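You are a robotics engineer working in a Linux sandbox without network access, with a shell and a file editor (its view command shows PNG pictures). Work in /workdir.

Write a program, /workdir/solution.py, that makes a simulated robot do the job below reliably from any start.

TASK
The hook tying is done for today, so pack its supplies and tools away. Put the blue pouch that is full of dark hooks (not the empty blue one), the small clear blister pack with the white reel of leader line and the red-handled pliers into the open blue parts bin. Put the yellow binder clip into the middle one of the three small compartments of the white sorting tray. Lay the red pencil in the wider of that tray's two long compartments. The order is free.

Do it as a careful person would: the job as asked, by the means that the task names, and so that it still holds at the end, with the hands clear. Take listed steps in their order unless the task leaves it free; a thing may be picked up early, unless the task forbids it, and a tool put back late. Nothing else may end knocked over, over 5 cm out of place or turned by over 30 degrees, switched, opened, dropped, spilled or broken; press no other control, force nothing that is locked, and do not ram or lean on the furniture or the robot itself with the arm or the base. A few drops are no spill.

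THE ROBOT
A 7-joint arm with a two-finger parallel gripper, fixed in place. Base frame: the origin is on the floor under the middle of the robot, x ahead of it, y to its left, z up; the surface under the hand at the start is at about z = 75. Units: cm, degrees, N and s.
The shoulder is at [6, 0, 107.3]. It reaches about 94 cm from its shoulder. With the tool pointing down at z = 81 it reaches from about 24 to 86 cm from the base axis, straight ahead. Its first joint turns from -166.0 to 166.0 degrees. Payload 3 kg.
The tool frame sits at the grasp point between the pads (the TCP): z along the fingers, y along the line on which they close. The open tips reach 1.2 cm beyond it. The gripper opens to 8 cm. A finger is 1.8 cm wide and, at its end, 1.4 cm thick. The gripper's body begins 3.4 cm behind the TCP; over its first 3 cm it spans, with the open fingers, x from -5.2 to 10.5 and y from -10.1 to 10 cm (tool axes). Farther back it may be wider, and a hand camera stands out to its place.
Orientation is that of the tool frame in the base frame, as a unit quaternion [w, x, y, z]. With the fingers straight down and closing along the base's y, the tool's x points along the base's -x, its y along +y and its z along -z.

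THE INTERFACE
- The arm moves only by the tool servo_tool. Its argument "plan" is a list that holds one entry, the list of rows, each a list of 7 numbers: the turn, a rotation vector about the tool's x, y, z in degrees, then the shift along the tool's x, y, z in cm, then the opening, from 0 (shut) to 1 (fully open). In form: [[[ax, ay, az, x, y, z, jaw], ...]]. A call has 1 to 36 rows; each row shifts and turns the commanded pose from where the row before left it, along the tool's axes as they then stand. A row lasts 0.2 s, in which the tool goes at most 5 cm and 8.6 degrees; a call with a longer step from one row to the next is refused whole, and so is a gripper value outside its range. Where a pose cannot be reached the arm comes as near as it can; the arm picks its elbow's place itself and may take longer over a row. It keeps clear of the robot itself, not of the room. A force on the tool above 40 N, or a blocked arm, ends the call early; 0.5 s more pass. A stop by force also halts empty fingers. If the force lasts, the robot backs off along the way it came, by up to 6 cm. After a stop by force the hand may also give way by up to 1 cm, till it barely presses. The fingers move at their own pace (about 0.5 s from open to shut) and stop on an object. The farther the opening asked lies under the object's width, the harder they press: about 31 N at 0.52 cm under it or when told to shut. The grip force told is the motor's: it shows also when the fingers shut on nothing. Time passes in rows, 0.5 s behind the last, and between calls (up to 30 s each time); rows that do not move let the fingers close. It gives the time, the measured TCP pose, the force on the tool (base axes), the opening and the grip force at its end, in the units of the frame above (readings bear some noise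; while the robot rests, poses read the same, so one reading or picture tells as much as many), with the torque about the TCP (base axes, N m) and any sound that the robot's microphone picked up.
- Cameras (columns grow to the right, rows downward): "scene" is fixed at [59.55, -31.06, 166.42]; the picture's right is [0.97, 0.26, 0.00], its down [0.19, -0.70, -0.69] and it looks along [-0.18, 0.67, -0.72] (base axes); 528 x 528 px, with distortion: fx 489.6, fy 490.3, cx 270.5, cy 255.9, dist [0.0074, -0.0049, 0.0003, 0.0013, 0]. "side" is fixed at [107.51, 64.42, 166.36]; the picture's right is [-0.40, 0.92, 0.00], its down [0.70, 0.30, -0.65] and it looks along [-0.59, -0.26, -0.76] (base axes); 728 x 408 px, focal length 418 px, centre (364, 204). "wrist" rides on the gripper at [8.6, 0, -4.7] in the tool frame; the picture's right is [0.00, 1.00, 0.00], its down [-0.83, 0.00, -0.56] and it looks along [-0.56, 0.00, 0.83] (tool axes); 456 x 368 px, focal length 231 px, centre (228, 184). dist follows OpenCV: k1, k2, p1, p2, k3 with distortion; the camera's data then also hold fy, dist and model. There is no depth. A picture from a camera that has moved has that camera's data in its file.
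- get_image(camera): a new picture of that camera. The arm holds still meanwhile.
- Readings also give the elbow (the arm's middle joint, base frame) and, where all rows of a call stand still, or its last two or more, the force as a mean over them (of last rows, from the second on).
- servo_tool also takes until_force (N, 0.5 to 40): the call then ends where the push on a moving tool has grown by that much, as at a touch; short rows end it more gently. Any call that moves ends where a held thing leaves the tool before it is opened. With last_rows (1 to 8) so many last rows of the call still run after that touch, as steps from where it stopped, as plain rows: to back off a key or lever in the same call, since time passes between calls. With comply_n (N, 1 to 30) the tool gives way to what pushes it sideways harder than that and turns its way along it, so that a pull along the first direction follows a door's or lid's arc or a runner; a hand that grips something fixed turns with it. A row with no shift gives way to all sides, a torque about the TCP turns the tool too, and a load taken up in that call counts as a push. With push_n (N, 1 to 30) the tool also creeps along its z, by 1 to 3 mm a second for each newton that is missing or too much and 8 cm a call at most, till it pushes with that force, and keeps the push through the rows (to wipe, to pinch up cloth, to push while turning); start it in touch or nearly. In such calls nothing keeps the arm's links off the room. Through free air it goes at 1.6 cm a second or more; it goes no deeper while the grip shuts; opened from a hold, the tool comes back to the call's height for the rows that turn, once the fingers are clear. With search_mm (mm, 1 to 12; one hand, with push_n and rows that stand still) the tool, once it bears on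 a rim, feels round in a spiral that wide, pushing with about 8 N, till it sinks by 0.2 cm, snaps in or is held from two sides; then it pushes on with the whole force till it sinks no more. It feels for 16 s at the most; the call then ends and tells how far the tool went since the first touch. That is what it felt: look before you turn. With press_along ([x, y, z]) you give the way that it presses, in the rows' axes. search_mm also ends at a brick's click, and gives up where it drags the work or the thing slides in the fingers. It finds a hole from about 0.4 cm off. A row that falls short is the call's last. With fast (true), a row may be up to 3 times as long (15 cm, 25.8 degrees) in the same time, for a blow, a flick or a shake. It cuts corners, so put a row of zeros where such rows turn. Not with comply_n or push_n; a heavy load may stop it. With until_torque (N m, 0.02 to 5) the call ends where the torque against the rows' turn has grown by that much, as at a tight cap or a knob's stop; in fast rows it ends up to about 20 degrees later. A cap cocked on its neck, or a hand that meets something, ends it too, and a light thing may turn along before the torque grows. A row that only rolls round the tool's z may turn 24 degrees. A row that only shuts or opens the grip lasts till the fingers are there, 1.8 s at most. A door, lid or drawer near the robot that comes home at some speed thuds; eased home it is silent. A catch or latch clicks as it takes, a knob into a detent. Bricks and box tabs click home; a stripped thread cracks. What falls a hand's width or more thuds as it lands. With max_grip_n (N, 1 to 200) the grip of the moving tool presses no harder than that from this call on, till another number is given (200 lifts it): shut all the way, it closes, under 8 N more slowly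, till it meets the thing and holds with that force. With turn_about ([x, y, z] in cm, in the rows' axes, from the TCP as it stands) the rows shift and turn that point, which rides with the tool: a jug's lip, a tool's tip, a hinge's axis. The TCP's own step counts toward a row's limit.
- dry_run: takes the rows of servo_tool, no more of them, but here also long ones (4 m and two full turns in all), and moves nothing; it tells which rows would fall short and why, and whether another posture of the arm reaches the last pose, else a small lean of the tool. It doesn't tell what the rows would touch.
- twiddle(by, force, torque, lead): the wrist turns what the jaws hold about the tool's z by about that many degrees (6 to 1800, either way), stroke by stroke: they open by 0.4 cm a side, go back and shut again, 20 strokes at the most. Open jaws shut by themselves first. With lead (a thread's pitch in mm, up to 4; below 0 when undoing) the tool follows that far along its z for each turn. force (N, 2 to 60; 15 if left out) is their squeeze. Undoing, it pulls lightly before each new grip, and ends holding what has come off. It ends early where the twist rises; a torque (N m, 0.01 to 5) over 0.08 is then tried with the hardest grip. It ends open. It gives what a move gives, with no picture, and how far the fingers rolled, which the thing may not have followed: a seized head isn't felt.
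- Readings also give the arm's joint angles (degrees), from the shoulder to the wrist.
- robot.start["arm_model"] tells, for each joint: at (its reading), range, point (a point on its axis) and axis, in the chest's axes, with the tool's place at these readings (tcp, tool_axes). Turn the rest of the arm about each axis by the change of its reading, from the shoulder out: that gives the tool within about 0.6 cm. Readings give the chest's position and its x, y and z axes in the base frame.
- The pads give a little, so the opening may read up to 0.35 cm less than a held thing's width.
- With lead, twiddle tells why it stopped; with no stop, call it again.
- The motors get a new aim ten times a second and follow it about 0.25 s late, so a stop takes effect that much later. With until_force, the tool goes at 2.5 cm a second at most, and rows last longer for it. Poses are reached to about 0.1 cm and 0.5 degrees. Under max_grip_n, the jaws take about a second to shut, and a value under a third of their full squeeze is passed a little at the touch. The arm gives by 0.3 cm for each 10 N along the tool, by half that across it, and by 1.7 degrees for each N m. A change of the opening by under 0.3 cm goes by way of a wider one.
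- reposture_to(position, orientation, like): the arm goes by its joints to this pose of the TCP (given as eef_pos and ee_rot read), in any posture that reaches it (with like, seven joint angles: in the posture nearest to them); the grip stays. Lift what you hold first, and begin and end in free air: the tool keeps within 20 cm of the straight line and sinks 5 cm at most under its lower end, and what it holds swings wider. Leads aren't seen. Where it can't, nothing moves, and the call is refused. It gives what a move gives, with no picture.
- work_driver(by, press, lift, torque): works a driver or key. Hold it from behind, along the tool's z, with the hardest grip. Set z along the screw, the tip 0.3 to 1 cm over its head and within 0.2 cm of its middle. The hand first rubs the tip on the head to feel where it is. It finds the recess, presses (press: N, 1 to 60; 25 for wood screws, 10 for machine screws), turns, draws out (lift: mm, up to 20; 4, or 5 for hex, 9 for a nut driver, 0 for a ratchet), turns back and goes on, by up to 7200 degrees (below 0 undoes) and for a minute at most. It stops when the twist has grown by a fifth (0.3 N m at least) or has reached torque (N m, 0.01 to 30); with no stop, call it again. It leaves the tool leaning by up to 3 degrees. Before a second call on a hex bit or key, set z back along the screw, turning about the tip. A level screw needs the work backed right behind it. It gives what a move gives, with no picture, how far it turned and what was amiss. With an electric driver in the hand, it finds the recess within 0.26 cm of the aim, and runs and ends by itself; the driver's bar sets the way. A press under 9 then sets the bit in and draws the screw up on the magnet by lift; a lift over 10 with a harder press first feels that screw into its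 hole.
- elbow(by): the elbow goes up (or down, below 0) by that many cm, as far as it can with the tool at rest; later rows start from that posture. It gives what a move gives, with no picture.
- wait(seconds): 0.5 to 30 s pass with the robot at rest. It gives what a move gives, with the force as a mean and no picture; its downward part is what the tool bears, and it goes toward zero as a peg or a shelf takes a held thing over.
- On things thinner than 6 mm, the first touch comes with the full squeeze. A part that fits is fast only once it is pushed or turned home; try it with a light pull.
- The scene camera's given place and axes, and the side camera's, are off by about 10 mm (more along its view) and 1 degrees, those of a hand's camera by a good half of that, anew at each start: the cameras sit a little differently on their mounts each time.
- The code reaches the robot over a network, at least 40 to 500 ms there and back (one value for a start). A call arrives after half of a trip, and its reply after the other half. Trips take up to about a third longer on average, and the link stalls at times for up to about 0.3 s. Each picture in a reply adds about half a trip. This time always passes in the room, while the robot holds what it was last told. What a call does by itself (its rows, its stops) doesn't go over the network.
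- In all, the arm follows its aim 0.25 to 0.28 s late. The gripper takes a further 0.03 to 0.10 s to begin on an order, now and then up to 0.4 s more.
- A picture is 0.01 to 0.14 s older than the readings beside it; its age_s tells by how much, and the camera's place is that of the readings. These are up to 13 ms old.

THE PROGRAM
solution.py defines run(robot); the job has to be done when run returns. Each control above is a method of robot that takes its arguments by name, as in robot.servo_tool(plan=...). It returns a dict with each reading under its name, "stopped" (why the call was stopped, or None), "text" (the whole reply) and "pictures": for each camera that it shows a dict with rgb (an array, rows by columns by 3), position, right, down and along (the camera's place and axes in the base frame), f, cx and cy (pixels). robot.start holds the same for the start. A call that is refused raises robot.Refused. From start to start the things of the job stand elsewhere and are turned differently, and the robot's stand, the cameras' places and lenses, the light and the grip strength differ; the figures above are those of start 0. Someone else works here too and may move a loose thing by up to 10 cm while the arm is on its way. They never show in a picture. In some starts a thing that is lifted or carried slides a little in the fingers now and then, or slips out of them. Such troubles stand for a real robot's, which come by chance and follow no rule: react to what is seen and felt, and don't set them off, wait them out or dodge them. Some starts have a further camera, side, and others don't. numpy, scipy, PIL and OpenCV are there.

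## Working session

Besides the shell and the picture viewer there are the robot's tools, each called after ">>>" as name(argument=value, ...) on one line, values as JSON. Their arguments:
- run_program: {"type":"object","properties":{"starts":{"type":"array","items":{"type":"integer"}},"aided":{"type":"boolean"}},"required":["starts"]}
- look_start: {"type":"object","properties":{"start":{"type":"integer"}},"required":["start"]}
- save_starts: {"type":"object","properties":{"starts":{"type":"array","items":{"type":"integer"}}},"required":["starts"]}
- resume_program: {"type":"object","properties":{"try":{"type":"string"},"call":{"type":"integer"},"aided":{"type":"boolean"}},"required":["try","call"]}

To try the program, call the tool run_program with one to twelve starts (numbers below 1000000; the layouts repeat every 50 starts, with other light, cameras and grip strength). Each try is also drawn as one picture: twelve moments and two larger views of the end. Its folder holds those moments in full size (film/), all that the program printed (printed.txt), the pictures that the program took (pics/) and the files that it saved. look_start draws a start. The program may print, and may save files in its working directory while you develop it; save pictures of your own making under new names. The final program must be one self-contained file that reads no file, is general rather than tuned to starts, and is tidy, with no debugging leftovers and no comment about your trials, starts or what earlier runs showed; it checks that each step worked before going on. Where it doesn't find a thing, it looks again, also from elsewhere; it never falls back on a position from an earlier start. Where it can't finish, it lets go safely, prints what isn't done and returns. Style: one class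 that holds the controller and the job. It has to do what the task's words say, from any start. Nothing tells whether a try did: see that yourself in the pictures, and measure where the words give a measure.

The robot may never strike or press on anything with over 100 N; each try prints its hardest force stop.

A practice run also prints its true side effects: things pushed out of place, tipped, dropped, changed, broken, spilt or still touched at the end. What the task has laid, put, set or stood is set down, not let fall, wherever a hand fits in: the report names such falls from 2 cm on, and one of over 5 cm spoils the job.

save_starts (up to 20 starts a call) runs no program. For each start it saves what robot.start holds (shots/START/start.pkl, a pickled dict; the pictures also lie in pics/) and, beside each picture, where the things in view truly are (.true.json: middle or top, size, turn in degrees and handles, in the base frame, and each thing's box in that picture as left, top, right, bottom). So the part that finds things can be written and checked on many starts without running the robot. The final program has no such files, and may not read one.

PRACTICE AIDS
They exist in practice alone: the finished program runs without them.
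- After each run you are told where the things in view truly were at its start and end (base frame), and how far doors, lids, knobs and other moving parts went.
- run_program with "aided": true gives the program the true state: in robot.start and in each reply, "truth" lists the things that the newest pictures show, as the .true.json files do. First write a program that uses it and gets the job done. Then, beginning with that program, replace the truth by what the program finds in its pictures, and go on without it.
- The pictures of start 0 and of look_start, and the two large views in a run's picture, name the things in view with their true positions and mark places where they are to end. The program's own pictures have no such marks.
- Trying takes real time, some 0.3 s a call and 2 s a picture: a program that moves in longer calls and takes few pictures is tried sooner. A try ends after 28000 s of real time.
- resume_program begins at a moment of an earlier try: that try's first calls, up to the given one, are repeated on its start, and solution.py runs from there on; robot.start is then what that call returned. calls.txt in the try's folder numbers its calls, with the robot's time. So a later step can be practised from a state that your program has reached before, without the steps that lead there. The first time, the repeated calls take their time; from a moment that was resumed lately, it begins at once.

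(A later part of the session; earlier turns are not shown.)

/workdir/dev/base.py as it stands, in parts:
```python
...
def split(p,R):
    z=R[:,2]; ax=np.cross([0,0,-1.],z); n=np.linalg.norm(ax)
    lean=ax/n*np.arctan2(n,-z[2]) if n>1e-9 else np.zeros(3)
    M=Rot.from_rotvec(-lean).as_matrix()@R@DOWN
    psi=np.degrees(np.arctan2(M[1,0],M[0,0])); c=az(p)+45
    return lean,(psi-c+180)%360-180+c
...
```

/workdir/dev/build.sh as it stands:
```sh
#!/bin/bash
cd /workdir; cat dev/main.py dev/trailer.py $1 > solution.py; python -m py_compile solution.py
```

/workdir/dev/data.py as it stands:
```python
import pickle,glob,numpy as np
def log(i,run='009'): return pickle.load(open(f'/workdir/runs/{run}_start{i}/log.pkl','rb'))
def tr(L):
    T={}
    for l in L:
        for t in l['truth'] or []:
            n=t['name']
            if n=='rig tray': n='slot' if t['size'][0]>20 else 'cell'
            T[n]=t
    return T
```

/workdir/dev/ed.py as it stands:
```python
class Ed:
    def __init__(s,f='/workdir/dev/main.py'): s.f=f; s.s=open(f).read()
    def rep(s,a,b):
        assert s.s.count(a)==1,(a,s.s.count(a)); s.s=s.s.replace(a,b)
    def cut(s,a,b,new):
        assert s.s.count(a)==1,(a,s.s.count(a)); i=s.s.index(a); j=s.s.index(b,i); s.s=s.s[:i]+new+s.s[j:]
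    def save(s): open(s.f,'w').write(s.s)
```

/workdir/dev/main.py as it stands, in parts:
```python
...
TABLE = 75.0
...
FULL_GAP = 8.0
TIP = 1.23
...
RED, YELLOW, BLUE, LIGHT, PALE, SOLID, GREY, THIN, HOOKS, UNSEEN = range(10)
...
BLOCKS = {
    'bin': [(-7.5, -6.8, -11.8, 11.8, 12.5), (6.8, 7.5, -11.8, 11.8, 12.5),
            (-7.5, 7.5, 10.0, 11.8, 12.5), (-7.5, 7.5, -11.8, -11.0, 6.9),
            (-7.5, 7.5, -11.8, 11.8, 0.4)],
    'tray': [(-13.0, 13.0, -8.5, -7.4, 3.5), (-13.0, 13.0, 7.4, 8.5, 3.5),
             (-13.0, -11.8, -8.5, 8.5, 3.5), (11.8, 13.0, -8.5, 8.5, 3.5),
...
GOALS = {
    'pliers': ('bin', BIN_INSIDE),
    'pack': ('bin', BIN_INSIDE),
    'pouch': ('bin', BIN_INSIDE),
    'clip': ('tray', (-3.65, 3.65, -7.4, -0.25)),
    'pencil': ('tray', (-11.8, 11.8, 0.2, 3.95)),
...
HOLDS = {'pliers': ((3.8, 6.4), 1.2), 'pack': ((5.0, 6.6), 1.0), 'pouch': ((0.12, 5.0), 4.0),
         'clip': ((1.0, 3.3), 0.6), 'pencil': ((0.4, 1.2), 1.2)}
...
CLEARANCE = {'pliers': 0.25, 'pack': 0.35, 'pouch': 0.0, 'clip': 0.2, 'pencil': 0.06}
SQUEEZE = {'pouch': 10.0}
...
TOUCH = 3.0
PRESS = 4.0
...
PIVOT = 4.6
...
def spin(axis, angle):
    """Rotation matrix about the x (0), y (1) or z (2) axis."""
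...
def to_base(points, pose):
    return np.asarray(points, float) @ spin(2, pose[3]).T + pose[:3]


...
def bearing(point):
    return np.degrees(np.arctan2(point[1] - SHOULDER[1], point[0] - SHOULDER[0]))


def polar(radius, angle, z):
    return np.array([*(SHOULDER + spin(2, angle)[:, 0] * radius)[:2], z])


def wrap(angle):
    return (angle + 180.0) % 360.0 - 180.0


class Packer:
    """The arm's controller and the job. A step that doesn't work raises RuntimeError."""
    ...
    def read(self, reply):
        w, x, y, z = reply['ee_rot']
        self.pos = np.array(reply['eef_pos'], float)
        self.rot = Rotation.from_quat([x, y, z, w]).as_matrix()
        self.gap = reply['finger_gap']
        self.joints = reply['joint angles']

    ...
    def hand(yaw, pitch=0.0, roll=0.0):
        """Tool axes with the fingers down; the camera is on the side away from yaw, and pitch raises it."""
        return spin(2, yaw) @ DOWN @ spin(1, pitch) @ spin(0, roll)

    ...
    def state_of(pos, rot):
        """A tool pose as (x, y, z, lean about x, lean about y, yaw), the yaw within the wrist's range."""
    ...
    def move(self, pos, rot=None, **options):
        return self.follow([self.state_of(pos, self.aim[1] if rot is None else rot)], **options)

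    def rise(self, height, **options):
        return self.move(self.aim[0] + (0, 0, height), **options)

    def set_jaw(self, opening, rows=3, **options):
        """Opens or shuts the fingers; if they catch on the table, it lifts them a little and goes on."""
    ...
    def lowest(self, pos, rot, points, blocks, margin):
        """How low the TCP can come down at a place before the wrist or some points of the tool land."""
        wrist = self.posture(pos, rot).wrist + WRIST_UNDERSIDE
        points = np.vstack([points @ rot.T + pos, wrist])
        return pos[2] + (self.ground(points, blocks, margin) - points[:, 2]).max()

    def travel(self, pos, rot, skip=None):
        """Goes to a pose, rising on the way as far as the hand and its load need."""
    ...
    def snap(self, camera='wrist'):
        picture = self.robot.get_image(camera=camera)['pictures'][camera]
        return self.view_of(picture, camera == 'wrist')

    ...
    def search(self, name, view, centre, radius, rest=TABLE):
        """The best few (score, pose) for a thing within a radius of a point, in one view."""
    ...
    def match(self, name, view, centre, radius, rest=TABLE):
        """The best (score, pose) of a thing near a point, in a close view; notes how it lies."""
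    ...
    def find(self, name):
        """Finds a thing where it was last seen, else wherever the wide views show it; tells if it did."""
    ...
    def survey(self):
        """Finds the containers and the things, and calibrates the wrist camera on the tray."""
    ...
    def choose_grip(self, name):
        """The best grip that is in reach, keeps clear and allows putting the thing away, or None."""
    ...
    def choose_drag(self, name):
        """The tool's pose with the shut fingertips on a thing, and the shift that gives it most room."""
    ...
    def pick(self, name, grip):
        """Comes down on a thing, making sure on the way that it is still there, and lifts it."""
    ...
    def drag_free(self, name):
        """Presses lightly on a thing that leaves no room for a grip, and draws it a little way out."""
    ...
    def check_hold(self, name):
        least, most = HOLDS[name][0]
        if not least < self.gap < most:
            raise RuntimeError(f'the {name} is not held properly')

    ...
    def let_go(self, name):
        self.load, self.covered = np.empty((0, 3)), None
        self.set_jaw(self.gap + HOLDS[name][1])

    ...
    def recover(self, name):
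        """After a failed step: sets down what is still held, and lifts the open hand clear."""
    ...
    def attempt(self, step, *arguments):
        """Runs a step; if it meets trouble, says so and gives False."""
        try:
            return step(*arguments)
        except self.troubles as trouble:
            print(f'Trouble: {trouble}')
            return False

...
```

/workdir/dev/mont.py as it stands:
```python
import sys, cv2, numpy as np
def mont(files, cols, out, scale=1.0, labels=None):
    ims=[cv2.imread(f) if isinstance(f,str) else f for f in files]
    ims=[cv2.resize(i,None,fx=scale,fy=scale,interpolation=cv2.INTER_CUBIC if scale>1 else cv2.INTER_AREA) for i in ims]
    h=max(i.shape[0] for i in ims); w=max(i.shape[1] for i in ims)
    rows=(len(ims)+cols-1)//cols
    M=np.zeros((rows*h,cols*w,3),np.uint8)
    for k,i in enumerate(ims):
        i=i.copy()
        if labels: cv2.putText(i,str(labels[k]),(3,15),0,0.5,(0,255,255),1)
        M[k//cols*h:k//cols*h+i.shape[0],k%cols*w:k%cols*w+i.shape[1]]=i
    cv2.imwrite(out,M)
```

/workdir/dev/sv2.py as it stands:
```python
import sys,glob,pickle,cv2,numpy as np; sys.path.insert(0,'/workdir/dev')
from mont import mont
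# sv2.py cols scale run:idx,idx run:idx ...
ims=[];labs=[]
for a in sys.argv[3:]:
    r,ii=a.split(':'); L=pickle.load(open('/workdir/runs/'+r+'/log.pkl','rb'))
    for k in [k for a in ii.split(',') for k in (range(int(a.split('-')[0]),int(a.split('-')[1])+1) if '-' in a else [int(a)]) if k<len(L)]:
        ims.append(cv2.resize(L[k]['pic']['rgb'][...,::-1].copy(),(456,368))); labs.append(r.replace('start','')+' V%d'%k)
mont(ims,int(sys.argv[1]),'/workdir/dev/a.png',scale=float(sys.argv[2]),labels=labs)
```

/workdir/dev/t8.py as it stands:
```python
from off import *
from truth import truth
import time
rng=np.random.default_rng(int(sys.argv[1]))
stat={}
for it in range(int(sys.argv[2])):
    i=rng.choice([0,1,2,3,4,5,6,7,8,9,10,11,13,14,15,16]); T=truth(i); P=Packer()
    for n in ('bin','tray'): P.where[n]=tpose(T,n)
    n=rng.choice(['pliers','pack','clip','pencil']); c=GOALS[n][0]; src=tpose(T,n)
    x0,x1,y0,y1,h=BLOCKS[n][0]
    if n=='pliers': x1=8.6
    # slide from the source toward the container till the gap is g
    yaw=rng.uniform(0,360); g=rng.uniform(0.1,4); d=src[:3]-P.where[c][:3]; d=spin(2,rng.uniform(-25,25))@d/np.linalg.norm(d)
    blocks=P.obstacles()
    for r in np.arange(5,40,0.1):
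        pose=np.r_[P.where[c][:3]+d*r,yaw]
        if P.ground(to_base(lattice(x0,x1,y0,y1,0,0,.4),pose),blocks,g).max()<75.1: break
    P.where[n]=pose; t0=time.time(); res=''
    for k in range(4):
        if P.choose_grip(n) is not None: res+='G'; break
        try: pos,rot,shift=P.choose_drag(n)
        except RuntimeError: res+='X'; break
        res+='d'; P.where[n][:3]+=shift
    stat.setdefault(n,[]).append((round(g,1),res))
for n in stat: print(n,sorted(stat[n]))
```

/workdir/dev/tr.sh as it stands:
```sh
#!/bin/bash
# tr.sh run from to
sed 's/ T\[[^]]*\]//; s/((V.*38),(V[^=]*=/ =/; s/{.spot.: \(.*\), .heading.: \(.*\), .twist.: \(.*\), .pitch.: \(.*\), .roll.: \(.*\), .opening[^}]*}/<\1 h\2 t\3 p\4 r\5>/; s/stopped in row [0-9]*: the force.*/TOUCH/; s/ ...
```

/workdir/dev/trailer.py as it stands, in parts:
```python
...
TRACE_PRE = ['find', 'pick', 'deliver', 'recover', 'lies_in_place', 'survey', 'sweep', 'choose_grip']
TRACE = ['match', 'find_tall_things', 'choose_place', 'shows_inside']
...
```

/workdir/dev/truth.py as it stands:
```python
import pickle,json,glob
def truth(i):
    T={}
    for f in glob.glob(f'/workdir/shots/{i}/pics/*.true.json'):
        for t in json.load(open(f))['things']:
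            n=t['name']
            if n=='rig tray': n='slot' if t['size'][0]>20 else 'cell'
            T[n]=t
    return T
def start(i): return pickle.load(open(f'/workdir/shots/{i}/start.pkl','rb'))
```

View /workdir/dev/a.png

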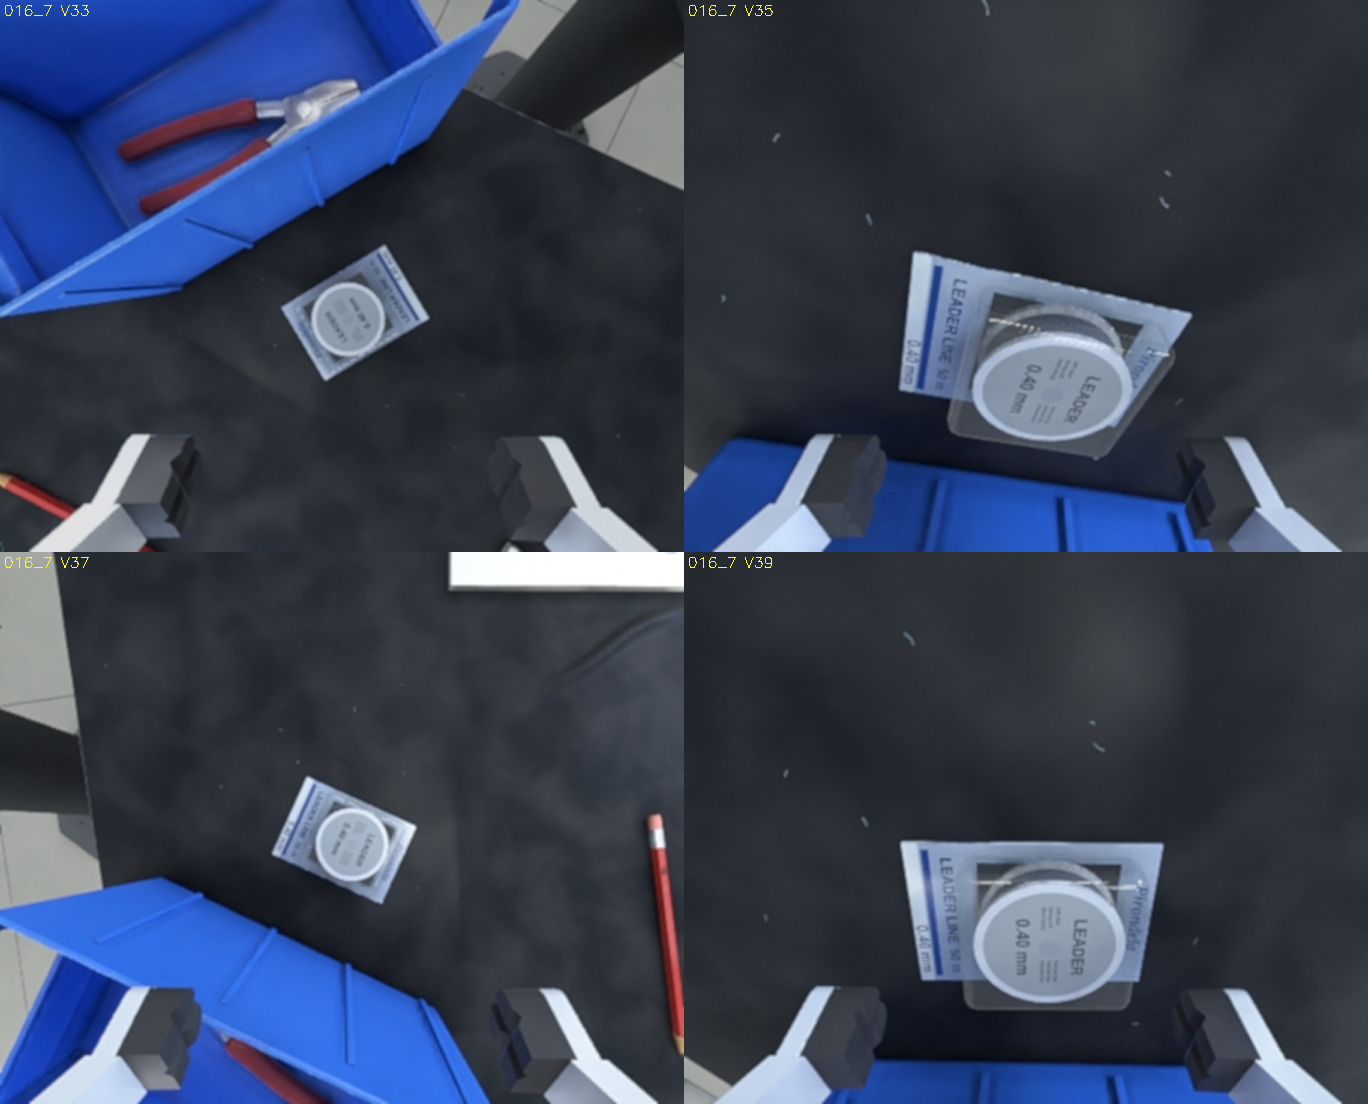

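```bash
cd /workdir; cat > dev/slips.py <<'E'
import glob,re,sys
for d in sorted(g for p in sys.argv[1:] for g in glob.glob('/workdir/runs/'+p)):
    try: L=open(d+'/trace.txt').read().split('\n')
    except: continue
    out=[];cur=None
    for l in L:
        m=re.match(r"\s*> pick\((\w+),.*'heading': (-?\d+), 'twist': (-?\d+), 'pitch': (-?\d+), 'roll': (-?\d+)",l)
        if m: cur=[m.group(1)[:4]+('' if m.group(1)=='pouch' else ''.join(k+v for k,v in zip('tpr',m.groups()[2:]) if v!='0'))]; out.append(cur)
        if cur is not None and 'left the tool' in l and l.strip().startswith('#'):
            p=re.search(r'p\[(.*?)\]',l).group(1).split(', '); cur.append('*SLIP z%.0f*'%float(p[2]))
        if cur is not None and re.match(r'\s*! (pick|deliver)',l) and 'left the tool' not in l: cur.append('!'+l.split("'")[1][:28])
    print(d.split('/')[-1].replace('start',''),' | '.join(' '.join(c) for c in out))
E
python dev/slips.py "01[2-6]*"
```

```text
012_0 plie | pack | pouc !the pouch is not held proper | pouc | clip | penct15p20r6 !the pencil is not held prope | penct30p35
012_4 plie !the pliers has moved | pack | pouc | clipp-10 | penc
013_1 
013_10 plie !stopped in row 9: the force  | plie !stopped in row 9: the force  | plie | pack *SLIP z86* | pack *SLIP z78* | packt15 | pouc | clip | penc
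013_11 pliep-10 !the pliers has moved | pliep10 | pack | pouc | clip | penc
013_2 
013_4 plie | pack *SLIP z84* | pack | pouc | clipp-10 | penc *SLIP z81* | penc
013_5 
013_6 pliep10 | pack | pouc | clip | penc
013_7 
013_8 pliep-10 !stopped in row 10: the force | pliep10 | pack *SLIP z86* | pack !the pack has moved | packt15 | pouc !a finger landed on something | pouc | clip | penc !the pencil is not held prope | penc
013_9 
014_1 pouc | clipt-20 | clipt-20 | packp10
014_12 pouc | clipp10 | clipp10 | pack
014_2 pouc | clipp10 | clipp10 | packp10
014_5 pouc | clip | clip | pack
014_7 pouc | clipp10 | clipp10 | pack *SLIP z92*
014_9 pouc | clip | clip | pack
015_1 plie | packp10 | pouc | clipr6 | penc
015_12 plie | pack *SLIP z91* | packt15p10 *SLIP z91* | pack *SLIP z90* | pack | pouc | clipp10 | pencp10
015_13 pliep10 !the pliers has moved | pliep10 | pack | pouc | clip | penct-15p-10
015_14 plie | pack | pouc | clipp10 | penc
015_2 plie !the pliers has moved | plie | packp10 | pouc | clipp10 | penc
015_5 pliep-10 | pack | pouc | clip *SLIP z82* | penc !the pencil is not held prope | penc
015_7 pliep10 | pack *SLIP z84* | pack | pouc | clipp10 | penc
015_9 pliep10 | pack | pouc | clip | penc
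016_1 plie | pliet30 | packp10 | packp-10 | clipt-20 | penc | penc
016_2 plie | plie | packp10 | packp10 | clipp10 | clip | penc | penc
016_7 pliep10 | pliet30p10 | pack | packt15 !a finger landed on something | packp10 | clipp10 | clip | penc | penc
```

```bash
cd /workdir; cat > dev/x4.py <<'E'
def MAIN(P):
    P.survey()
    P.find('pack'); home = P.where['pack'].copy()
    res = []
    for k in range(12):
        sq, cl = [(200, 0.35), (8, 0.35), (200, 0.1), (8, 0.1)][k % 4]
        SQUEEZE['pack'], CLEARANCE['pack'] = sq, cl
        tag = 'sq%d cl%.2f ' % (sq, cl)
        try:
            if not P.find('pack'): break
            g = P.choose_grip('pack'); P.pick('pack', g); g0 = P.gap
            pos, rot = P.taken_from; at = np.array([*home[:2], pos[2]]); P.taken_from = (at, rot)
            P.move(at + (0, 0, 8), speed=15.0)
            for s in (1, -1, 1, -1): P.move(at + (4 * s, -4 * s, 8), spin(2, 12 * s) @ rot, speed=15.0)
            P.move(at + (0, 0, 8), rot, speed=15.0); P.snap()
            t = [t for t in _LOG[-1]['truth'] if t['name'] == 'leader line pack']
            res.append(tag + 'ok %.2f/%.2f' % (g0, P.gap) + (' dz%.1f tilt%s' % (P.pos[2] - t[0]['centre'][2], t[0].get('tilt')) if t else ''))
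        except RuntimeError as e: res.append(tag + ('SLIP' if 'left' in str(e) else str(e)[:20]) + ' %.2f' % P.gap)
        P.recover('pack')
    print(' | '.join(sorted(res)))
E
dev/build.sh dev/x4.py
```

```text
(no output)
```

>>> run_program(starts=[12,10,7,4], aided=true)

```text
start 12: the program ran to its end; ended at 567 s after 283 calls; force stops 0; side effects: none; picture: runs/018_start12/film.png
truly, at the start (base frame, cm): hook pouch middle [56.8, -54.0, 76.0]; leader line pack middle [47.5, -34.6, 76.0], turned -42.0 degrees; binder clip middle [43.4, -26.1, 75.4], turned -11.0 degrees; rig tray top [64.5, -10.0, 75.4], turned 51.0 degrees; pliers middle [28.5, -45.2, 75.8], turned -49.0 degrees; pencil middle [54.8, -70.6, 75.4], turned 132.0 degrees; rig tray top [59.9, -6.3, 75.4], turned 51.0 degrees; clip jaw middle [42.4, -25.9, 75.9], turned to -0.0 degrees (shut 0.0, open 24.0)
truly, at the end (base frame, cm): hook pouch middle [56.8, -54.0, 76.0]; leader line pack middle [47.0, -35.0, 76.0], turned -46.0 degrees; binder clip middle [43.4, -26.1, 75.4], turned -11.0 degrees; rig tray top [64.5, -10.0, 75.4], turned 51.0 degrees; pliers middle [28.5, -45.2, 75.8], turned -49.0 degrees; pencil middle [54.8, -70.6, 75.4], turned 132.0 degrees; rig tray top [59.9, -6.3, 75.4], turned 51.0 degrees; clip jaw middle [42.4, -25.9, 75.9], turned to -0.0 degrees (shut 0.0, open 24.0); foam board middle [57.8, -51.1, 75.3], turned -144.0 degrees; magnifying glass middle [75.7, -33.2, 75.9], turned -55.0 degrees; milk carton middle [67.5, -58.9, 81.2], turned -50.0 degrees; sorting tray middle [61.5, -7.6, 76.7], turned 51.0 degrees; empty pouch middle [66.2, -68.8, 75.2]; spool of braid middle [87.0, -23.3, 76.1], turned -143.0 degrees
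truly, parts that move: clip jaw turns from 0 (shut) to 24 (open) degrees: -0 at the start, -0 to -0 on the way, -0 at the end
sq200 cl0.10 ok 5.56/5.56 dz0.5 tilt0 | sq200 cl0.10 ok 5.83/5.85 dz0.4 tilt0 | sq200 cl0.10 ok 5.86/5.86 dz0.5 tilt0 | sq200 cl0.35 ok 5.53/2.89 dz8.6 tilt0 | sq200 cl0.35 ok 5.53/5.53 dz0.9 tilt4 | sq200 cl0.35 ok 5.54/5.54 dz0.6 tilt0 | sq8 cl0.10 SLIP 4.17 | sq8 cl0.10 ok 5.59/5.59 dz0.5 tilt0 | sq8 cl0.10 ok 5.87/5.87 dz0.4 tilt0 | sq8 cl0.35 SLIP 3.62 | sq8 cl0.35 ok 5.59/5.59 dz0.7 tilt0 | sq8 cl0.35 ok 5.59/5.59 dz0.7 tilt0

start 10: the program ran to its end; ended at 516 s after 262 calls; force stops 0; side effects: none; picture: runs/018_start10/film.png
truly, at the start (base frame, cm): hook pouch middle [50.5, 60.3, 76.0]; blue bin top [68.7, 13.5, 75.4], turned -62.0 degrees; leader line pack middle [23.9, 52.7, 76.0], turned -90.0 degrees; binder clip middle [10.9, 49.7, 75.4], turned 120.0 degrees; rig tray top [7.1, 74.3, 75.4], turned 141.0 degrees; pliers middle [30.6, 42.1, 75.8], turned 46.0 degrees; pencil middle [67.4, 52.6, 75.4], turned -146.0 degrees; rig tray top [3.4, 69.7, 75.4], turned 141.0 degrees; clip jaw middle [11.4, 48.8, 75.9], turned to -0.0 degrees (shut 0.0, open 24.0)
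truly, at the end (base frame, cm): hook pouch middle [50.5, 60.3, 76.0]; blue bin top [68.7, 13.5, 75.4], turned -62.0 degrees; leader line pack middle [24.0, 52.7, 76.0], turned -112.0 degrees; binder clip middle [10.9, 49.7, 75.4], turned 120.0 degrees; rig tray top [7.1, 74.3, 75.4], turned 141.0 degrees; pliers middle [30.6, 42.1, 75.8], turned 46.0 degrees; pencil middle [67.4, 52.6, 75.4], turned -146.0 degrees; rig tray top [3.4, 69.7, 75.4], turned 141.0 degrees; clip jaw middle [11.4, 48.8, 75.9], turned to -0.0 degrees (shut 0.0, open 24.0); foam board middle [47.6, 61.4, 75.3], turned -54.0 degrees; sorting tray middle [4.7, 71.3, 76.7], turned 141.0 degrees; magnifying glass middle [29.7, 79.2, 75.9], turned 35.0 degrees; milk carton middle [55.3, 71.0, 81.2], turned 40.0 degrees; spool of braid middle [19.8, 90.5, 76.1], turned -53.0 degrees
truly, parts that move: clip jaw turns from 0 (shut) to 24 (open) degrees: -0 at the start, -0 to -0 on the way, -0 at the end
sq200 cl0.10 SLIP 0.00 | sq200 cl0.10 SLIP 0.00 | sq200 cl0.10 ok 5.54/5.54 dz0.4 tilt0 | sq200 cl0.35 SLIP 0.01 | sq200 cl0.35 ok 5.83/5.83 dz0.6 tilt0 | sq200 cl0.35 the pack has moved 7.98 | sq8 cl0.10 ok 5.56/5.56 dz0.5 tilt0 | sq8 cl0.10 ok 5.58/5.58 dz0.4 tilt0 | sq8 cl0.10 ok 5.86/5.86 dz0.5 tilt1 | sq8 cl0.35 SLIP 3.81 | sq8 cl0.35 ok 5.57/5.57 dz0.5 tilt0 | sq8 cl0.35 ok 5.57/5.57 dz0.7 tilt0

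start 7: the program ran to its end; ended at 508 s after 287 calls; force stops 1, the hardest at 40 N; side effects: none; picture: runs/018_start7/film.png
truly, at the start (base frame, cm): hook pouch middle [54.0, 56.8, 76.0]; blue bin top [57.6, 9.9, 75.4], turned -80.0 degrees; leader line pack middle [33.7, 52.0, 76.0], turned -129.0 degrees; binder clip middle [23.3, 34.3, 75.4], turned 71.0 degrees; rig tray top [12.9, 62.9, 75.4], turned 95.0 degrees; pliers middle [33.4, 32.6, 75.8], turned -114.0 degrees; pencil middle [77.3, 33.3, 75.4], turned -47.0 degrees; rig tray top [7.0, 62.4, 75.4], turned 95.0 degrees; clip jaw middle [23.0, 33.3, 75.9], turned to -0.0 degrees (shut 0.0, open 24.0)
truly, at the end (base frame, cm): hook pouch middle [54.0, 56.8, 76.0]; blue bin top [57.6, 9.9, 75.4], turned -80.0 degrees; leader line pack middle [33.1, 52.2, 76.0], turned -114.0 degrees; binder clip middle [23.3, 34.3, 75.4], turned 71.0 degrees; rig tray top [12.9, 62.9, 75.4], turned 95.0 degrees; pliers middle [33.4, 32.6, 75.8], turned -114.0 degrees; pencil middle [77.3, 33.3, 75.4], turned -47.0 degrees; rig tray top [7.0, 62.4, 75.4], turned 95.0 degrees; foam board middle [51.1, 57.8, 75.3], turned -54.0 degrees; clip jaw middle [23.0, 33.3, 75.9], turned to -0.0 degrees (shut 0.0, open 24.0); magnifying glass middle [33.2, 75.7, 75.9], turned 35.0 degrees; sorting tray middle [9.1, 62.6, 76.7], turned 95.0 degrees; milk carton middle [58.9, 67.5, 81.2], turned 40.0 degrees; spool of braid middle [23.3, 87.0, 76.1], turned -53.0 degrees; empty pouch middle [68.8, 66.2, 75.2]
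truly, parts that move: clip jaw turns from 0 (shut) to 24 (open) degrees: -0 at the start, -0 to -0 on the way, -0 at the end
sq200 cl0.10 SLIP 0.00 | sq200 cl0.10 ok 5.85/5.85 dz0.4 tilt0 | sq200 cl0.10 ok 5.85/5.85 dz0.5 tilt0 | sq200 cl0.35 SLIP 0.00 | sq200 cl0.35 ok 5.55/5.55 dz0.6 tilt0 | sq200 cl0.35 ok 5.55/5.55 dz0.7 tilt0 | sq8 cl0.10 ok 5.61/5.61 dz0.4 tilt0 | sq8 cl0.10 ok 5.86/5.86 dz0.5 tilt0 | sq8 cl0.10 ok 5.88/5.88 dz0.4 tilt0 | sq8 cl0.35 ok 5.58/5.58 dz0.6 tilt0 | sq8 cl0.35 ok 5.59/5.59 dz0.6 tilt0 | sq8 cl0.35 ok 5.59/5.59 dz0.6 tilt0

start 4: the program ran to its end; ended at 491 s after 286 calls; force stops 0; side effects: none; picture: runs/018_start4/film.png
truly, at the start (base frame, cm): hook pouch middle [57.5, 53.2, 76.0]; blue bin top [84.1, 9.0, 75.4], turned 9.0 degrees; leader line pack middle [42.4, 42.7, 76.0], turned -82.0 degrees; binder clip middle [34.0, 26.1, 75.4], turned 135.0 degrees; rig tray top [17.6, 60.5, 75.4], turned 127.0 degrees; pliers middle [54.1, 15.9, 75.8], turned -19.0 degrees; pencil middle [62.4, 37.4, 75.5], turned 57.0 degrees; rig tray top [12.9, 56.9, 75.4], turned 127.0 degrees; clip jaw middle [34.7, 25.4, 75.9], turned to -0.0 degrees (shut 0.0, open 24.0)
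truly, at the end (base frame, cm): hook pouch middle [57.5, 53.2, 76.0]; blue bin top [84.1, 9.0, 75.4], turned 9.0 degrees; leader line pack middle [42.4, 42.9, 76.0], turned -73.0 degrees; rig tray top [17.6, 60.5, 75.4], turned 127.0 degrees; pliers middle [54.1, 15.9, 75.8], turned -19.0 degrees; pencil middle [62.4, 37.4, 75.5], turned 57.0 degrees; rig tray top [12.9, 56.9, 75.4], turned 127.0 degrees; foam board middle [54.7, 54.3, 75.3], turned -54.0 degrees; clip jaw middle [34.7, 25.4, 75.9], turned to -0.0 degrees (shut 0.0, open 24.0); milk carton middle [62.4, 64.0, 81.2], turned 40.0 degrees; magnifying glass middle [36.7, 72.1, 75.9], turned 35.0 degrees; sorting tray middle [14.6, 58.2, 76.7], turned 127.0 degrees; empty pouch middle [72.3, 62.7, 75.2]; spool of braid middle [26.8, 83.4, 76.1], turned -53.0 degrees
truly, parts that move: clip jaw turns from 0 (shut) to 24 (open) degrees: -0 at the start, -0 to -0 on the way, -0 at the end
sq200 cl0.10 SLIP 0.00 | sq200 cl0.10 ok 5.53/5.53 dz0.5 tilt0 | sq200 cl0.10 ok 5.53/5.53 dz0.5 tilt0 | sq200 cl0.35 ok 5.50/5.50 dz0.8 tilt3 | sq200 cl0.35 ok 5.53/5.53 dz0.8 tilt4 | sq200 cl0.35 ok 5.53/5.53 dz0.9 tilt3 | sq8 cl0.10 SLIP 4.12 | sq8 cl0.10 ok 5.60/5.60 dz0.5 tilt0 | sq8 cl0.10 ok 6.15/6.15 dz0.3 tilt0 | sq8 cl0.35 SLIP 4.22 | sq8 cl0.35 ok 5.57/5.57 dz1.4 tilt11 | sq8 cl0.35 ok 5.60/5.60 dz0.6 tilt0
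```

```bash
cd /workdir; for r in 015_start5 013_start8; do W=130 dev/tr.sh $r | grep -B14 -A14 "pencil is not held" | sed 's/ q\[[^]]*\]//' | grep -v "choose_place\|choose_grip\|^find"; done;  grep -B3 "pencil is not held" runs/015_start5/trace.txt | cut -c1-200
```

```text
> find(pencil)
 #125 t305 p[64.48, 50.01, 92.32] g8.00 F[-0.6, 0.7, 0.3] 
 match(pencil,V44,[68.93 50.11 75. 36. ],14) = (1.02,[69.45 49.79 75. 35.26])
> pick(pencil,<(-6.0, 0) h180 t0 p0 r0>)
 #127 t310 p[64.54, 45.9, 85.14] g2.59 F[0.2, 0.6, -0.1] 
 #129 t313 p[64.43, 45.9, 79.51] g2.59 F[-0.3, 0.2, 0.2] 
 #131 t316 p[64.48, 45.89, 77.13] g2.59 F[0.2, 0.0, -1.1] 
 #132 t318 p[64.34, 45.92, 76.64] g2.59 F[-0.4, 0.0, 0.7] TOUCH
 #133 t319 p[64.46, 45.91, 76.64] g2.59 F[0.0, 0.6, 0.6] 
 #134 t321 p[64.52, 45.92, 76.95] g0.00 F[0.6, 0.3, 4.1] 
! pick RuntimeError('the pencil is not held properly')
> recover(pencil)
 #135 t322 p[64.44, 45.87, 76.65] g1.17 F[-0.4, -0.5, 0.5] 
 #136 t325 p[64.47, 45.9, 82.63] g1.17 F[0.2, -0.2, -0.1] 
> find(tray)
 #137 t329 p[1.33, 57.23, 95.32] g8.03 F[0.2, -0.1, -0.4] 
 match(tray,V47,[ 5.29 58.46 74.97 309.63],14) = (1.00,[ 5.27 58.41 75. 309.61])
> find(pencil)
 #139 t334 p[64.82, 49.85, 92.31] g8.03 F[-0.6, -0.1, 1.3] 
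 match(pencil,V48,[69.27 49.74 75.47 34.95],14) = (1.02,[69.63 49.6 75. 34.92])
> find(pencil)
 #159 t365 p[66.24, 44.89, 92.28] g8.00 F[-0.7, -0.2, -0.6] 
 match(pencil,V56,[ 69.14 41.61 75. 128. ],14) = (0.87,[ 69.15 41.67 75. 127.1 ])
> pick(pencil,<(-6.2, 0) h180 t0 p0 r0>)
 #161 t374 p[72.98, 36.65, 85.27] g2.66 F[-0.4, -0.3, 0.4] 
 #163 t376 p[73.04, 36.53, 79.32] g2.66 F[-0.6, -0.3, -0.4] 
 #165 t379 p[72.95, 36.59, 77.31] g2.66 F[0.4, -0.5, -0.1] 
 #166 t382 p[72.98, 36.52, 76.24] g2.66 F[0.3, -0.3, 0.3] TOUCH
 #167 t384 p[72.99, 36.52, 76.24] g2.68 F[-1.2, -1.3, 3.7] 
 #168 t385 p[72.98, 36.51, 76.25] g1.85 F[-1.0, 1.1, 0.4] TOUCH
! pick RuntimeError('the pencil is not held properly')
> recover(pencil)
 #169 t386 p[72.99, 36.53, 76.25] g3.08 F[-0.8, -0.8, 0.1] 
 #170 t388 p[72.97, 36.55, 82.2] g3.08 F[-0.5, -0.7, 0.5] 
> find(tray)
 #171 t393 p[9.4, 57.95, 95.41] g3.08 F[-0.2, 0.6, 0.0] 
 match(tray,V59,[ 4.82 58.95 75. 221.52],14) = (1.00,[ 4.89 59. 75. 221.48])
> find(pencil)
 #173 t398 p[75.1, 32.49, 92.35] g3.08 F[0.9, -0.2, 0.0] 
 match(pencil,V60,[72.99 36.53 75. 0. ],14) = (0.86,[ 69.17 41.67 75. 127.3 ])
 #175 t401 p[68.26, 43.67, 95.78] g3.08 F[0.0, 0.4, 0.3] 
 match(pencil,V61,[ 69.17 41.67 75. 127.3 ],14) = (0.84,[ 69.31 41.54 75. 127.27])
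  #132 t318 p[64.34, 45.92, 76.64] g2.59 F[-0.4, 0.0, 0.7] T[0.0, -0.03, -0.03] q[26, 60, 16, 72, -18, 49, -167] stopped in row 6: the force on the tool changed by as much a 
  #133 t319 p[64.46, 45.91, 76.64] g2.59 F[0.0, 0.6, 0.6] T[0.04, -0.01, 0.01] q[26, 60, 16, 72, -18, 49, -167]  
  #134 t321 p[64.52, 45.92, 76.95] g0.00 F[0.6, 0.3, 4.1] T[0.01, 0.02, -0.01] q[26, 60, 16, 72, -18, 49, -167]  
! pick RuntimeError('the pencil is not held properly')
```

```bash
cd /workdir; python dev/sv2.py 3 1.0 015_start5:44-46,48-50; W=130 dev/tr.sh 015_start5 | grep -A28 "V48" | sed 's/ q\[[^]]*\]//' | grep -v "choose_place\|choose_grip\|^find" | head -12; cd dev; python - <<'E'
from off import *
L=pickle.load(open('../runs/015_start5/log.pkl','rb'))
for k in (44,46,48):
    print([(t['name'],t.get('centre'),t.get('yaw')) for t in L[k]['truth'] if t['name'] in('pencil','foam board')])
E
```

```text
 match(pencil,V48,[69.27 49.74 75.47 34.95],14) = (1.02,[69.63 49.6 75. 34.92])
> pick(pencil,<(-6.0, 0) h0 t0 p0 r0>)
 #141 t342 p[64.75, 45.73, 85.24] g2.58 F[0.2, 0.0, 0.5] 
 #143 t345 p[64.54, 45.59, 79.49] g2.58 F[-0.3, -0.7, -0.1] 
 #145 t348 p[64.53, 45.61, 77.19] g2.58 F[-1.0, 0.0, -0.6] 
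 #146 t350 p[64.54, 45.64, 76.49] g2.59 F[0.7, -0.9, 0.1] TOUCH
 #147 t351 p[64.52, 45.65, 76.61] g2.59 F[0.7, -1.3, 0.5] 
 #148 t353 p[64.52, 45.65, 76.6] g0.62 F[-0.5, -0.1, 0.3] 
 #149 t355 p[64.48, 45.63, 78.52] g0.62 F[0.6, 0.3, -0.3] 
> deliver(pencil,<(-6.0, 0) h0 t0 p0 r0>)
 #150 t361 p[10.61, 55.4, 84.49] g0.62 F[0.1, 0.6, -0.2] 
 #152 t365 p[10.66, 55.41, 80.07] g0.62 F[-0.4, -0.3, 0.9] 
[('pencil', [69.7, 49.9, 75.4], -146.0), ('foam board', [51.2, 57.8, 75.3], -54.0)]
[('pencil', [69.7, 49.9, 75.4], -146.0), ('foam board', [51.2, 57.8, 75.3], -54.0)]
[('pencil', [69.9, 49.7, 75.4], -145.0), ('foam board', [51.2, 57.8, 75.3], -54.0)]
```

View /workdir/dev/a.png

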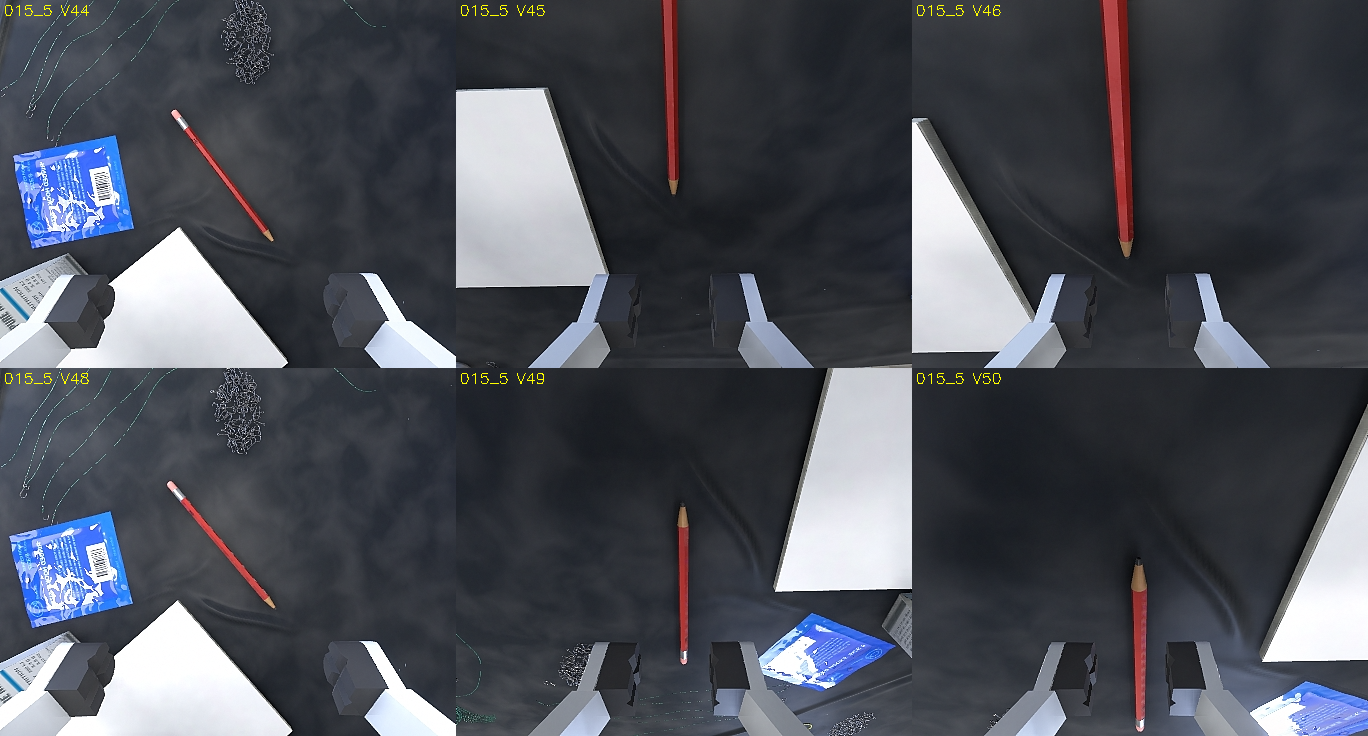

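```bash
cd /workdir; cat > dev/e10.py <<'E'
from ed import Ed
e=Ed()
e.rep("'pack': 0.35, 'pouch': 0.0","'pack': 0.2, 'pouch': 0.0")
e.cut("# Spots on top of each thing","# The match above",'''# Spots on top of each thing by which it can be dragged; the pliers' lies between the handles.
DRAG_SPOTS = {'pliers': [(-5.0, 0)],
              'pack': list(itertools.product((-2, 0, 2), (-2, 0, 2))),
              'pouch': list(itertools.product((-3, 0, 3), (-3, 0, 3))),
              'clip': list(itertools.product((0,), (-0.8, 0, 0.8))),
              'pencil': list(itertools.product((-6, -3, 0, 3, 6), (-0.5, 0, 0.5)))}
''')
e.cut("        if name == 'pliers':\n            swing = np.tan","    def resting",'''        openings = (FULL_GAP,)
        if name == 'pliers':
            swing = np.tan(np.radians(self.swing))
            spots = [(x, heading, cost) for x, cost in ((-1.5, 0), (-0.3, 2), (-2.8, 2), (0.8, 5))
                     for heading in (0, 180) if x > 0 or (PIVOT - x) * swing < 0.95]
            twists = (0, 15, -15, 30, -30)
        elif name == 'pack':
            spots = [(0, heading, 0 if heading % 180 else 8) for heading in (0, 90, 180, 270)]
            twists = (0, 15, -15)
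        elif name == 'pouch':
            spots = [(0, heading, 0) for heading in range(0, 360, 15)]
            twists = (0,)
        elif name == 'clip':
            spots = [(0, heading, 0) for heading in (0, 180)]
            twists, openings = (0, 20, -20), (4.6, 3.6)
        else:
            spots = [(x, heading, 1.5 * (6.0 - abs(x)) + 0.5 * (x * (heading - 90) > 0))
                     for x in (-6.0, -4.0, 0, 4.0, 6.0) for heading in (0, 180)]
            twists, openings = (0, 15, -15, 30, -30, 45, -45), (2.6,)
        for (x, heading, cost), twist, opening in itertools.product(spots, twists, openings):
            tight = opening < openings[0] or (name == 'pack' and heading % 180 == 0)
            if not (tight and twist):
                cost += abs(twist) / 5 + 4 * (openings[0] - opening)
                yield (x, 0), heading, twist, opening + abs(twist) / 25 * (name == 'pencil'), cost

''')
e.rep("cost += sum(2 + 2 * (old.heading","cost += sum(4 + 2 * (old.heading")
e.rep("""            pos = to_base((*spot, 0.7 * height), pose) - TIP * rot[:, 2]
            pos[2] += 0.9 * abs(rot[2, 0])
            options.append((np.hypot(*spot) + abs(pitch) / 10, pos, rot))""",
"""            tip = to_base((*spot, 0.15), pose)
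            pos = tip - TIP * rot[:, 2] + (0, 0, 0.9 * abs(rot[2, 0]))
            behind = pose[:3] - shift / np.linalg.norm(shift)
            options.append((np.linalg.norm(tip - behind) + abs(pitch) / 10, pos, rot))""")
e.rep("""self.lowest(at, rot, points, blocks, 0.3) < at[2] + 0.1""","""self.lowest(at, rot, points, blocks, 0.4) < at[2] + 0.4 * height""")
e.cut("        self.move(pos + (0, 0, 2.5), speed=10.0)\n        if not self.move(pos - ","        self.rise(2.0, speed=4.0)\n        self.where[name][:2] +=",'''        self.move(pos + (0, 0, 3.3), speed=10.0)
        if self.move(pos, speed=1.5, until_force=TOUCH):
            self.press()
        self.move(self.aim[0] + shift, until_force=4 * PRESS)
''')
e.rep('''            self.set_jaw(self.jaw, 6, push_n=PRESS, press_along=(-rot[2]).tolist())
            self.aim = (np.array([*self.aim[0][:2], self.pos[2] - 0.02 * PRESS]), rot)
''','''            self.press()
''')
e.rep('''        elif self.pos[2] > pos[2] + 0.06:
''','''        elif not -0.04 < self.pos[2] - pos[2] < 0.06:
''')
e.rep('''    # ------------------------------------------------------------------ keeping clear
''','''    def press(self):
        """Lets the fingertips bear lightly on what lies under them."""
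        pos, rot = self.aim
        self.set_jaw(self.jaw, 6, push_n=PRESS, press_along=(-rot[2]).tolist())
        self.aim = (np.array([*pos[:2], self.pos[2] - 0.02 * PRESS]), rot)

    # ------------------------------------------------------------------ keeping clear
''')
e.rep('''            self.covered = self.snap().maps[..., BLUE] > 0.3
        self.check_hold(name)
''','''            self.covered = self.snap().maps[..., BLUE] > 0.3
        self.check_hold(name)
        self.tried[name].clear()
''')
e.rep('''            self.rise(0.2)
        self.let_go(name)
''','''            self.rise(0.2)
        self.check_hold(name)
        self.let_go(name)
''')
e.cut("    def recover(self, name):","    def transfer",'''    def put_back(self, name):
        pos, rot = self.taken_from
        self.rise(3.0, speed=5.0)
        self.travel(pos + (0, 0, 5.0), rot, skip=name)
        self.move(pos + (0, 0, 0.2), speed=2.0, until_force=TOUCH)

    def recover(self, name):
        """After a failed step: sets down what is still held, and lifts the open hand clear."""
        self.overview = []
        if len(self.load):
            self.set_jaw(0.0)
            if self.gap > HOLDS[name][0][0]:
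                self.attempt(self.put_back, name)
            else:
                back = self.where[name][:2] - self.pos[:2]
                self.where[name][:2] = self.pos[:2] + back * 8.0 / max(np.hypot(*back), 8.0)
        if self.jaw == 0:
            self.let_go(name)
        self.attempt(self.rise, 6.0)
        self.jaw = FULL_GAP

''')
e.rep("""    def rise(self, height, **options):
        return self.move(self.aim[0] + (0, 0, height), **options)""","""    def rise(self, height, speed=8.0, **options):
        return self.move(self.aim[0] + (0, 0, height), speed=speed, **options)""")
e.rep("""        missing = [name for name in GOALS""","""        self.attempt(self.travel, polar(50, bearing(self.pos), TABLE + 35), self.hand(self.state_of(*self.aim)[5]))
        missing = [name for name in GOALS""")
e.save()
E
cd dev; python e10.py; export OMP_NUM_THREADS=1 OPENBLAS_NUM_THREADS=1; time (python t8.py 0 60 > o1.txt & python t8.py 1 60 > o2.txt; wait); cat o1.txt o2.txt | tr -d "'()" | sed 's/, G//g'
cat > x2.py <<'E'
TRACE_PRE += ['drag_free']; TRACE += ['choose_drag']
def MAIN(P):
    P.survey()
    for name in ('pliers', 'pack', 'clip', 'pencil', 'pouch'):
        try:
            out = []
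            for k in range(2):
                P.find(name); a = P.where[name].copy(); orig = Packer.choose_drag
                d = spin(2, a[3] + (90 if name != 'pack' else 0) + 180 * k)[:, 0]
                fake = np.array([*(a[:3] - d * (BLOCKS[name][0][3] + 2.0)), np.degrees(np.arctan2(d[1], d[0]))])
                P.tall.append((fake, (-1.5, 0.5, -12, 12, 3.5)))
                try:
                    if name == 'pouch' : break
                    s = P.choose_drag(name)[2]; P.drag_free(name)
                finally: P.tall.pop()
                P.recover(name); P.find(name); b = P.where[name]
                out.append('%s: asked %.1f got %.1f turn %.0f' % (name, s @ d, (b - a)[:3] @ d, wrap(b[3] - a[3])))
            print(out)
        except RuntimeError as e: print(name, e); P.recover(name)
        if name in ('pack', 'clip'):
            P.where[GOALS[name][0]][:2] += (3.0, -3.0)
        print(name, P.attempt(P.pack_away, name)); P.packed.add(name)
E
cd ..; dev/build.sh dev/x2.py
```

```text
clip [0.3, 0.5, dG, 0.9, dG, 1.6, 2.4, 2.8, 2.9, 3.1, 3.3, 3.4, 3.7, 3.8, 3.9, 3.9, 4.0]
pencil [0.4, dG, 0.7, 1.2, 1.2, dG, 1.3, 1.4, 1.4, 2.0, 2.2, 2.5, 2.9, 3.4, 3.5, 3.7, 3.8]
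pliers [0.4, 1.2, 2.0, dG, 2.1, 2.4, 2.5, 2.7, 3.2, 3.6, 3.7, 3.9, 3.9]
pack [0.1, dG, 0.3, dG, 0.5, 0.8, dG, 0.9, 1.0, 1.0, dG, 1.8, 2.0, 2.0, 2.6, 2.7, 2.9, 3.2, 3.5, 3.6, 3.7, 3.9]
clip [0.7, 0.9, 1.3, 1.6, 1.6, dG, 2.2, 2.4, 2.5, 2.8, 2.9, 3.0, 3.1, 3.2, 3.3, 3.5, 3.8, 3.9]
pack [0.2, 0.5, dG, 0.6, dG, 0.6, dG, 1.1, 1.3, 1.3, dG, 2.5, 2.6, 2.7, 2.8, 2.8, 3.3, 3.8]
pliers [0.7, 0.8, 0.8, dG, 0.9, 0.9, dG, 1.0, 1.2, 1.6, 1.9, 2.1, 2.7, 2.8, 3.1, 3.9, 4.0]
pencil [0.4, 0.7, 0.9, 1.1, 2.0, 2.1, 2.2, 2.2, 2.4, 2.4, 3.2, 3.2, 3.3, 3.5]
real	0m54.246s
user	1m42.354s
sys	0m0.176s
```

>>> run_program(starts=[2,9], aided=true)

```text
start 2: the program ran to its end; ended at 533 s after 255 calls; force stops 1, the hardest at 40 N; side effects: none; picture: runs/019_start2/film.png
truly, at the start (base frame, cm): hook pouch middle [54.0, 56.7, 76.0]; blue bin top [59.0, 5.4, 75.4], turned 40.0 degrees; leader line pack middle [19.5, 39.0, 76.0], turned 7.0 degrees; binder clip middle [34.8, 29.7, 75.4], turned 23.0 degrees; rig tray top [9.9, 56.4, 75.4], turned 7.0 degrees; pliers middle [47.4, 36.2, 75.8], turned 173.0 degrees; pencil middle [73.2, 20.0, 75.4], turned -110.0 degrees; rig tray top [9.1, 62.3, 75.4], turned 7.0 degrees; parts bin middle [59.0, 5.4, 81.2], turned 40.0 degrees; clip jaw middle [33.9, 29.3, 75.9], turned to -0.0 degrees (shut 0.0, open 24.0)
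truly, at the end (base frame, cm): hook pouch middle [58.5, 0.8, 80.0]; blue bin top [59.1, 5.3, 75.4], turned 40.0 degrees; leader line pack middle [60.8, 3.4, 77.8], turned -49.0 degrees; binder clip middle [10.2, 56.1, 75.8], turned 97.0 degrees; rig tray top [10.0, 56.4, 75.4], turned 8.0 degrees; pliers middle [59.9, 6.0, 76.2], turned 131.0 degrees; pencil middle [8.6, 62.1, 75.8], turned 8.0 degrees; rig tray top [9.3, 62.3, 75.4], turned 8.0 degrees; parts bin middle [59.1, 5.3, 81.2], turned 40.0 degrees
truly, parts that move: clip jaw turns from 0 (shut) to 24 (open) degrees: -0 at the start, -0 to -0 on the way, -0 at the end
['pliers: asked 4.5 got 0.9 turn -17', 'pliers: asked 4.5 got 0.8 turn 13']
pliers True
pack stopped in row 4: the force on the tool passed its limit at 40 N (the readings are from after the stop); the commanded pose is now the measured one
Trouble: the bin has moved
pack True
['clip: asked 4.5 got 4.4 turn 1', 'clip: asked 4.5 got 4.3 turn -13']
Trouble: the tray has moved
clip True
['pencil: asked 4.2 got 1.7 turn -0', 'pencil: asked 4.2 got 1.8 turn 0']
pencil True
[]
pouch True

start 9: the program ran to its end; ended at 503 s after 259 calls; force stops 0; side effects: none; picture: runs/019_start9/film.png
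truly, at the start (base frame, cm): hook pouch middle [61.1, 56.7, 76.0]; blue bin top [61.8, 11.9, 75.4], turned 33.0 degrees; leader line pack middle [25.5, 45.1, 76.0], turned 155.0 degrees; binder clip middle [50.2, 43.1, 75.4], turned -140.0 degrees; rig tray top [7.7, 57.2, 75.4], turned -47.0 degrees; pliers middle [41.9, 29.0, 75.8], turned 69.0 degrees; pencil middle [65.9, 39.3, 75.4], turned -136.0 degrees; rig tray top [12.0, 61.3, 75.4], turned -47.0 degrees; parts bin middle [61.8, 11.9, 81.2], turned 33.0 degrees
truly, at the end (base frame, cm): hook pouch middle [62.8, 9.2, 80.3]; blue bin top [61.8, 11.9, 75.4], turned 33.0 degrees; leader line pack middle [63.3, 10.1, 77.8], turned -57.0 degrees; binder clip middle [7.5, 57.7, 75.8], turned 133.0 degrees; rig tray top [7.7, 57.3, 75.4], turned -47.0 degrees; pliers middle [62.5, 12.3, 76.2], turned 126.0 degrees; pencil middle [12.2, 61.1, 75.8], turned 133.0 degrees; rig tray top [12.1, 61.3, 75.4], turned -47.0 degrees; parts bin middle [61.8, 11.9, 81.2], turned 33.0 degrees
truly, parts that move: clip jaw turns from 0 (shut) to 24 (open) degrees: -0 at the start, -0 to -0 on the way, -0 at the end
['pliers: asked 4.5 got 1.0 turn -14', 'pliers: asked 3.7 got 1.3 turn 15']
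pliers True
['pack: asked 1.9 got 1.6 turn 0', 'pack: asked 4.3 got 3.7 turn -1']
Trouble: the bin has moved
pack True
['clip: asked 4.4 got 3.8 turn 3', 'clip: asked 4.5 got 4.3 turn -4']
Trouble: the clip does not go in
clip True
pencil the arm fell short
pencil True
[]
pouch True
```

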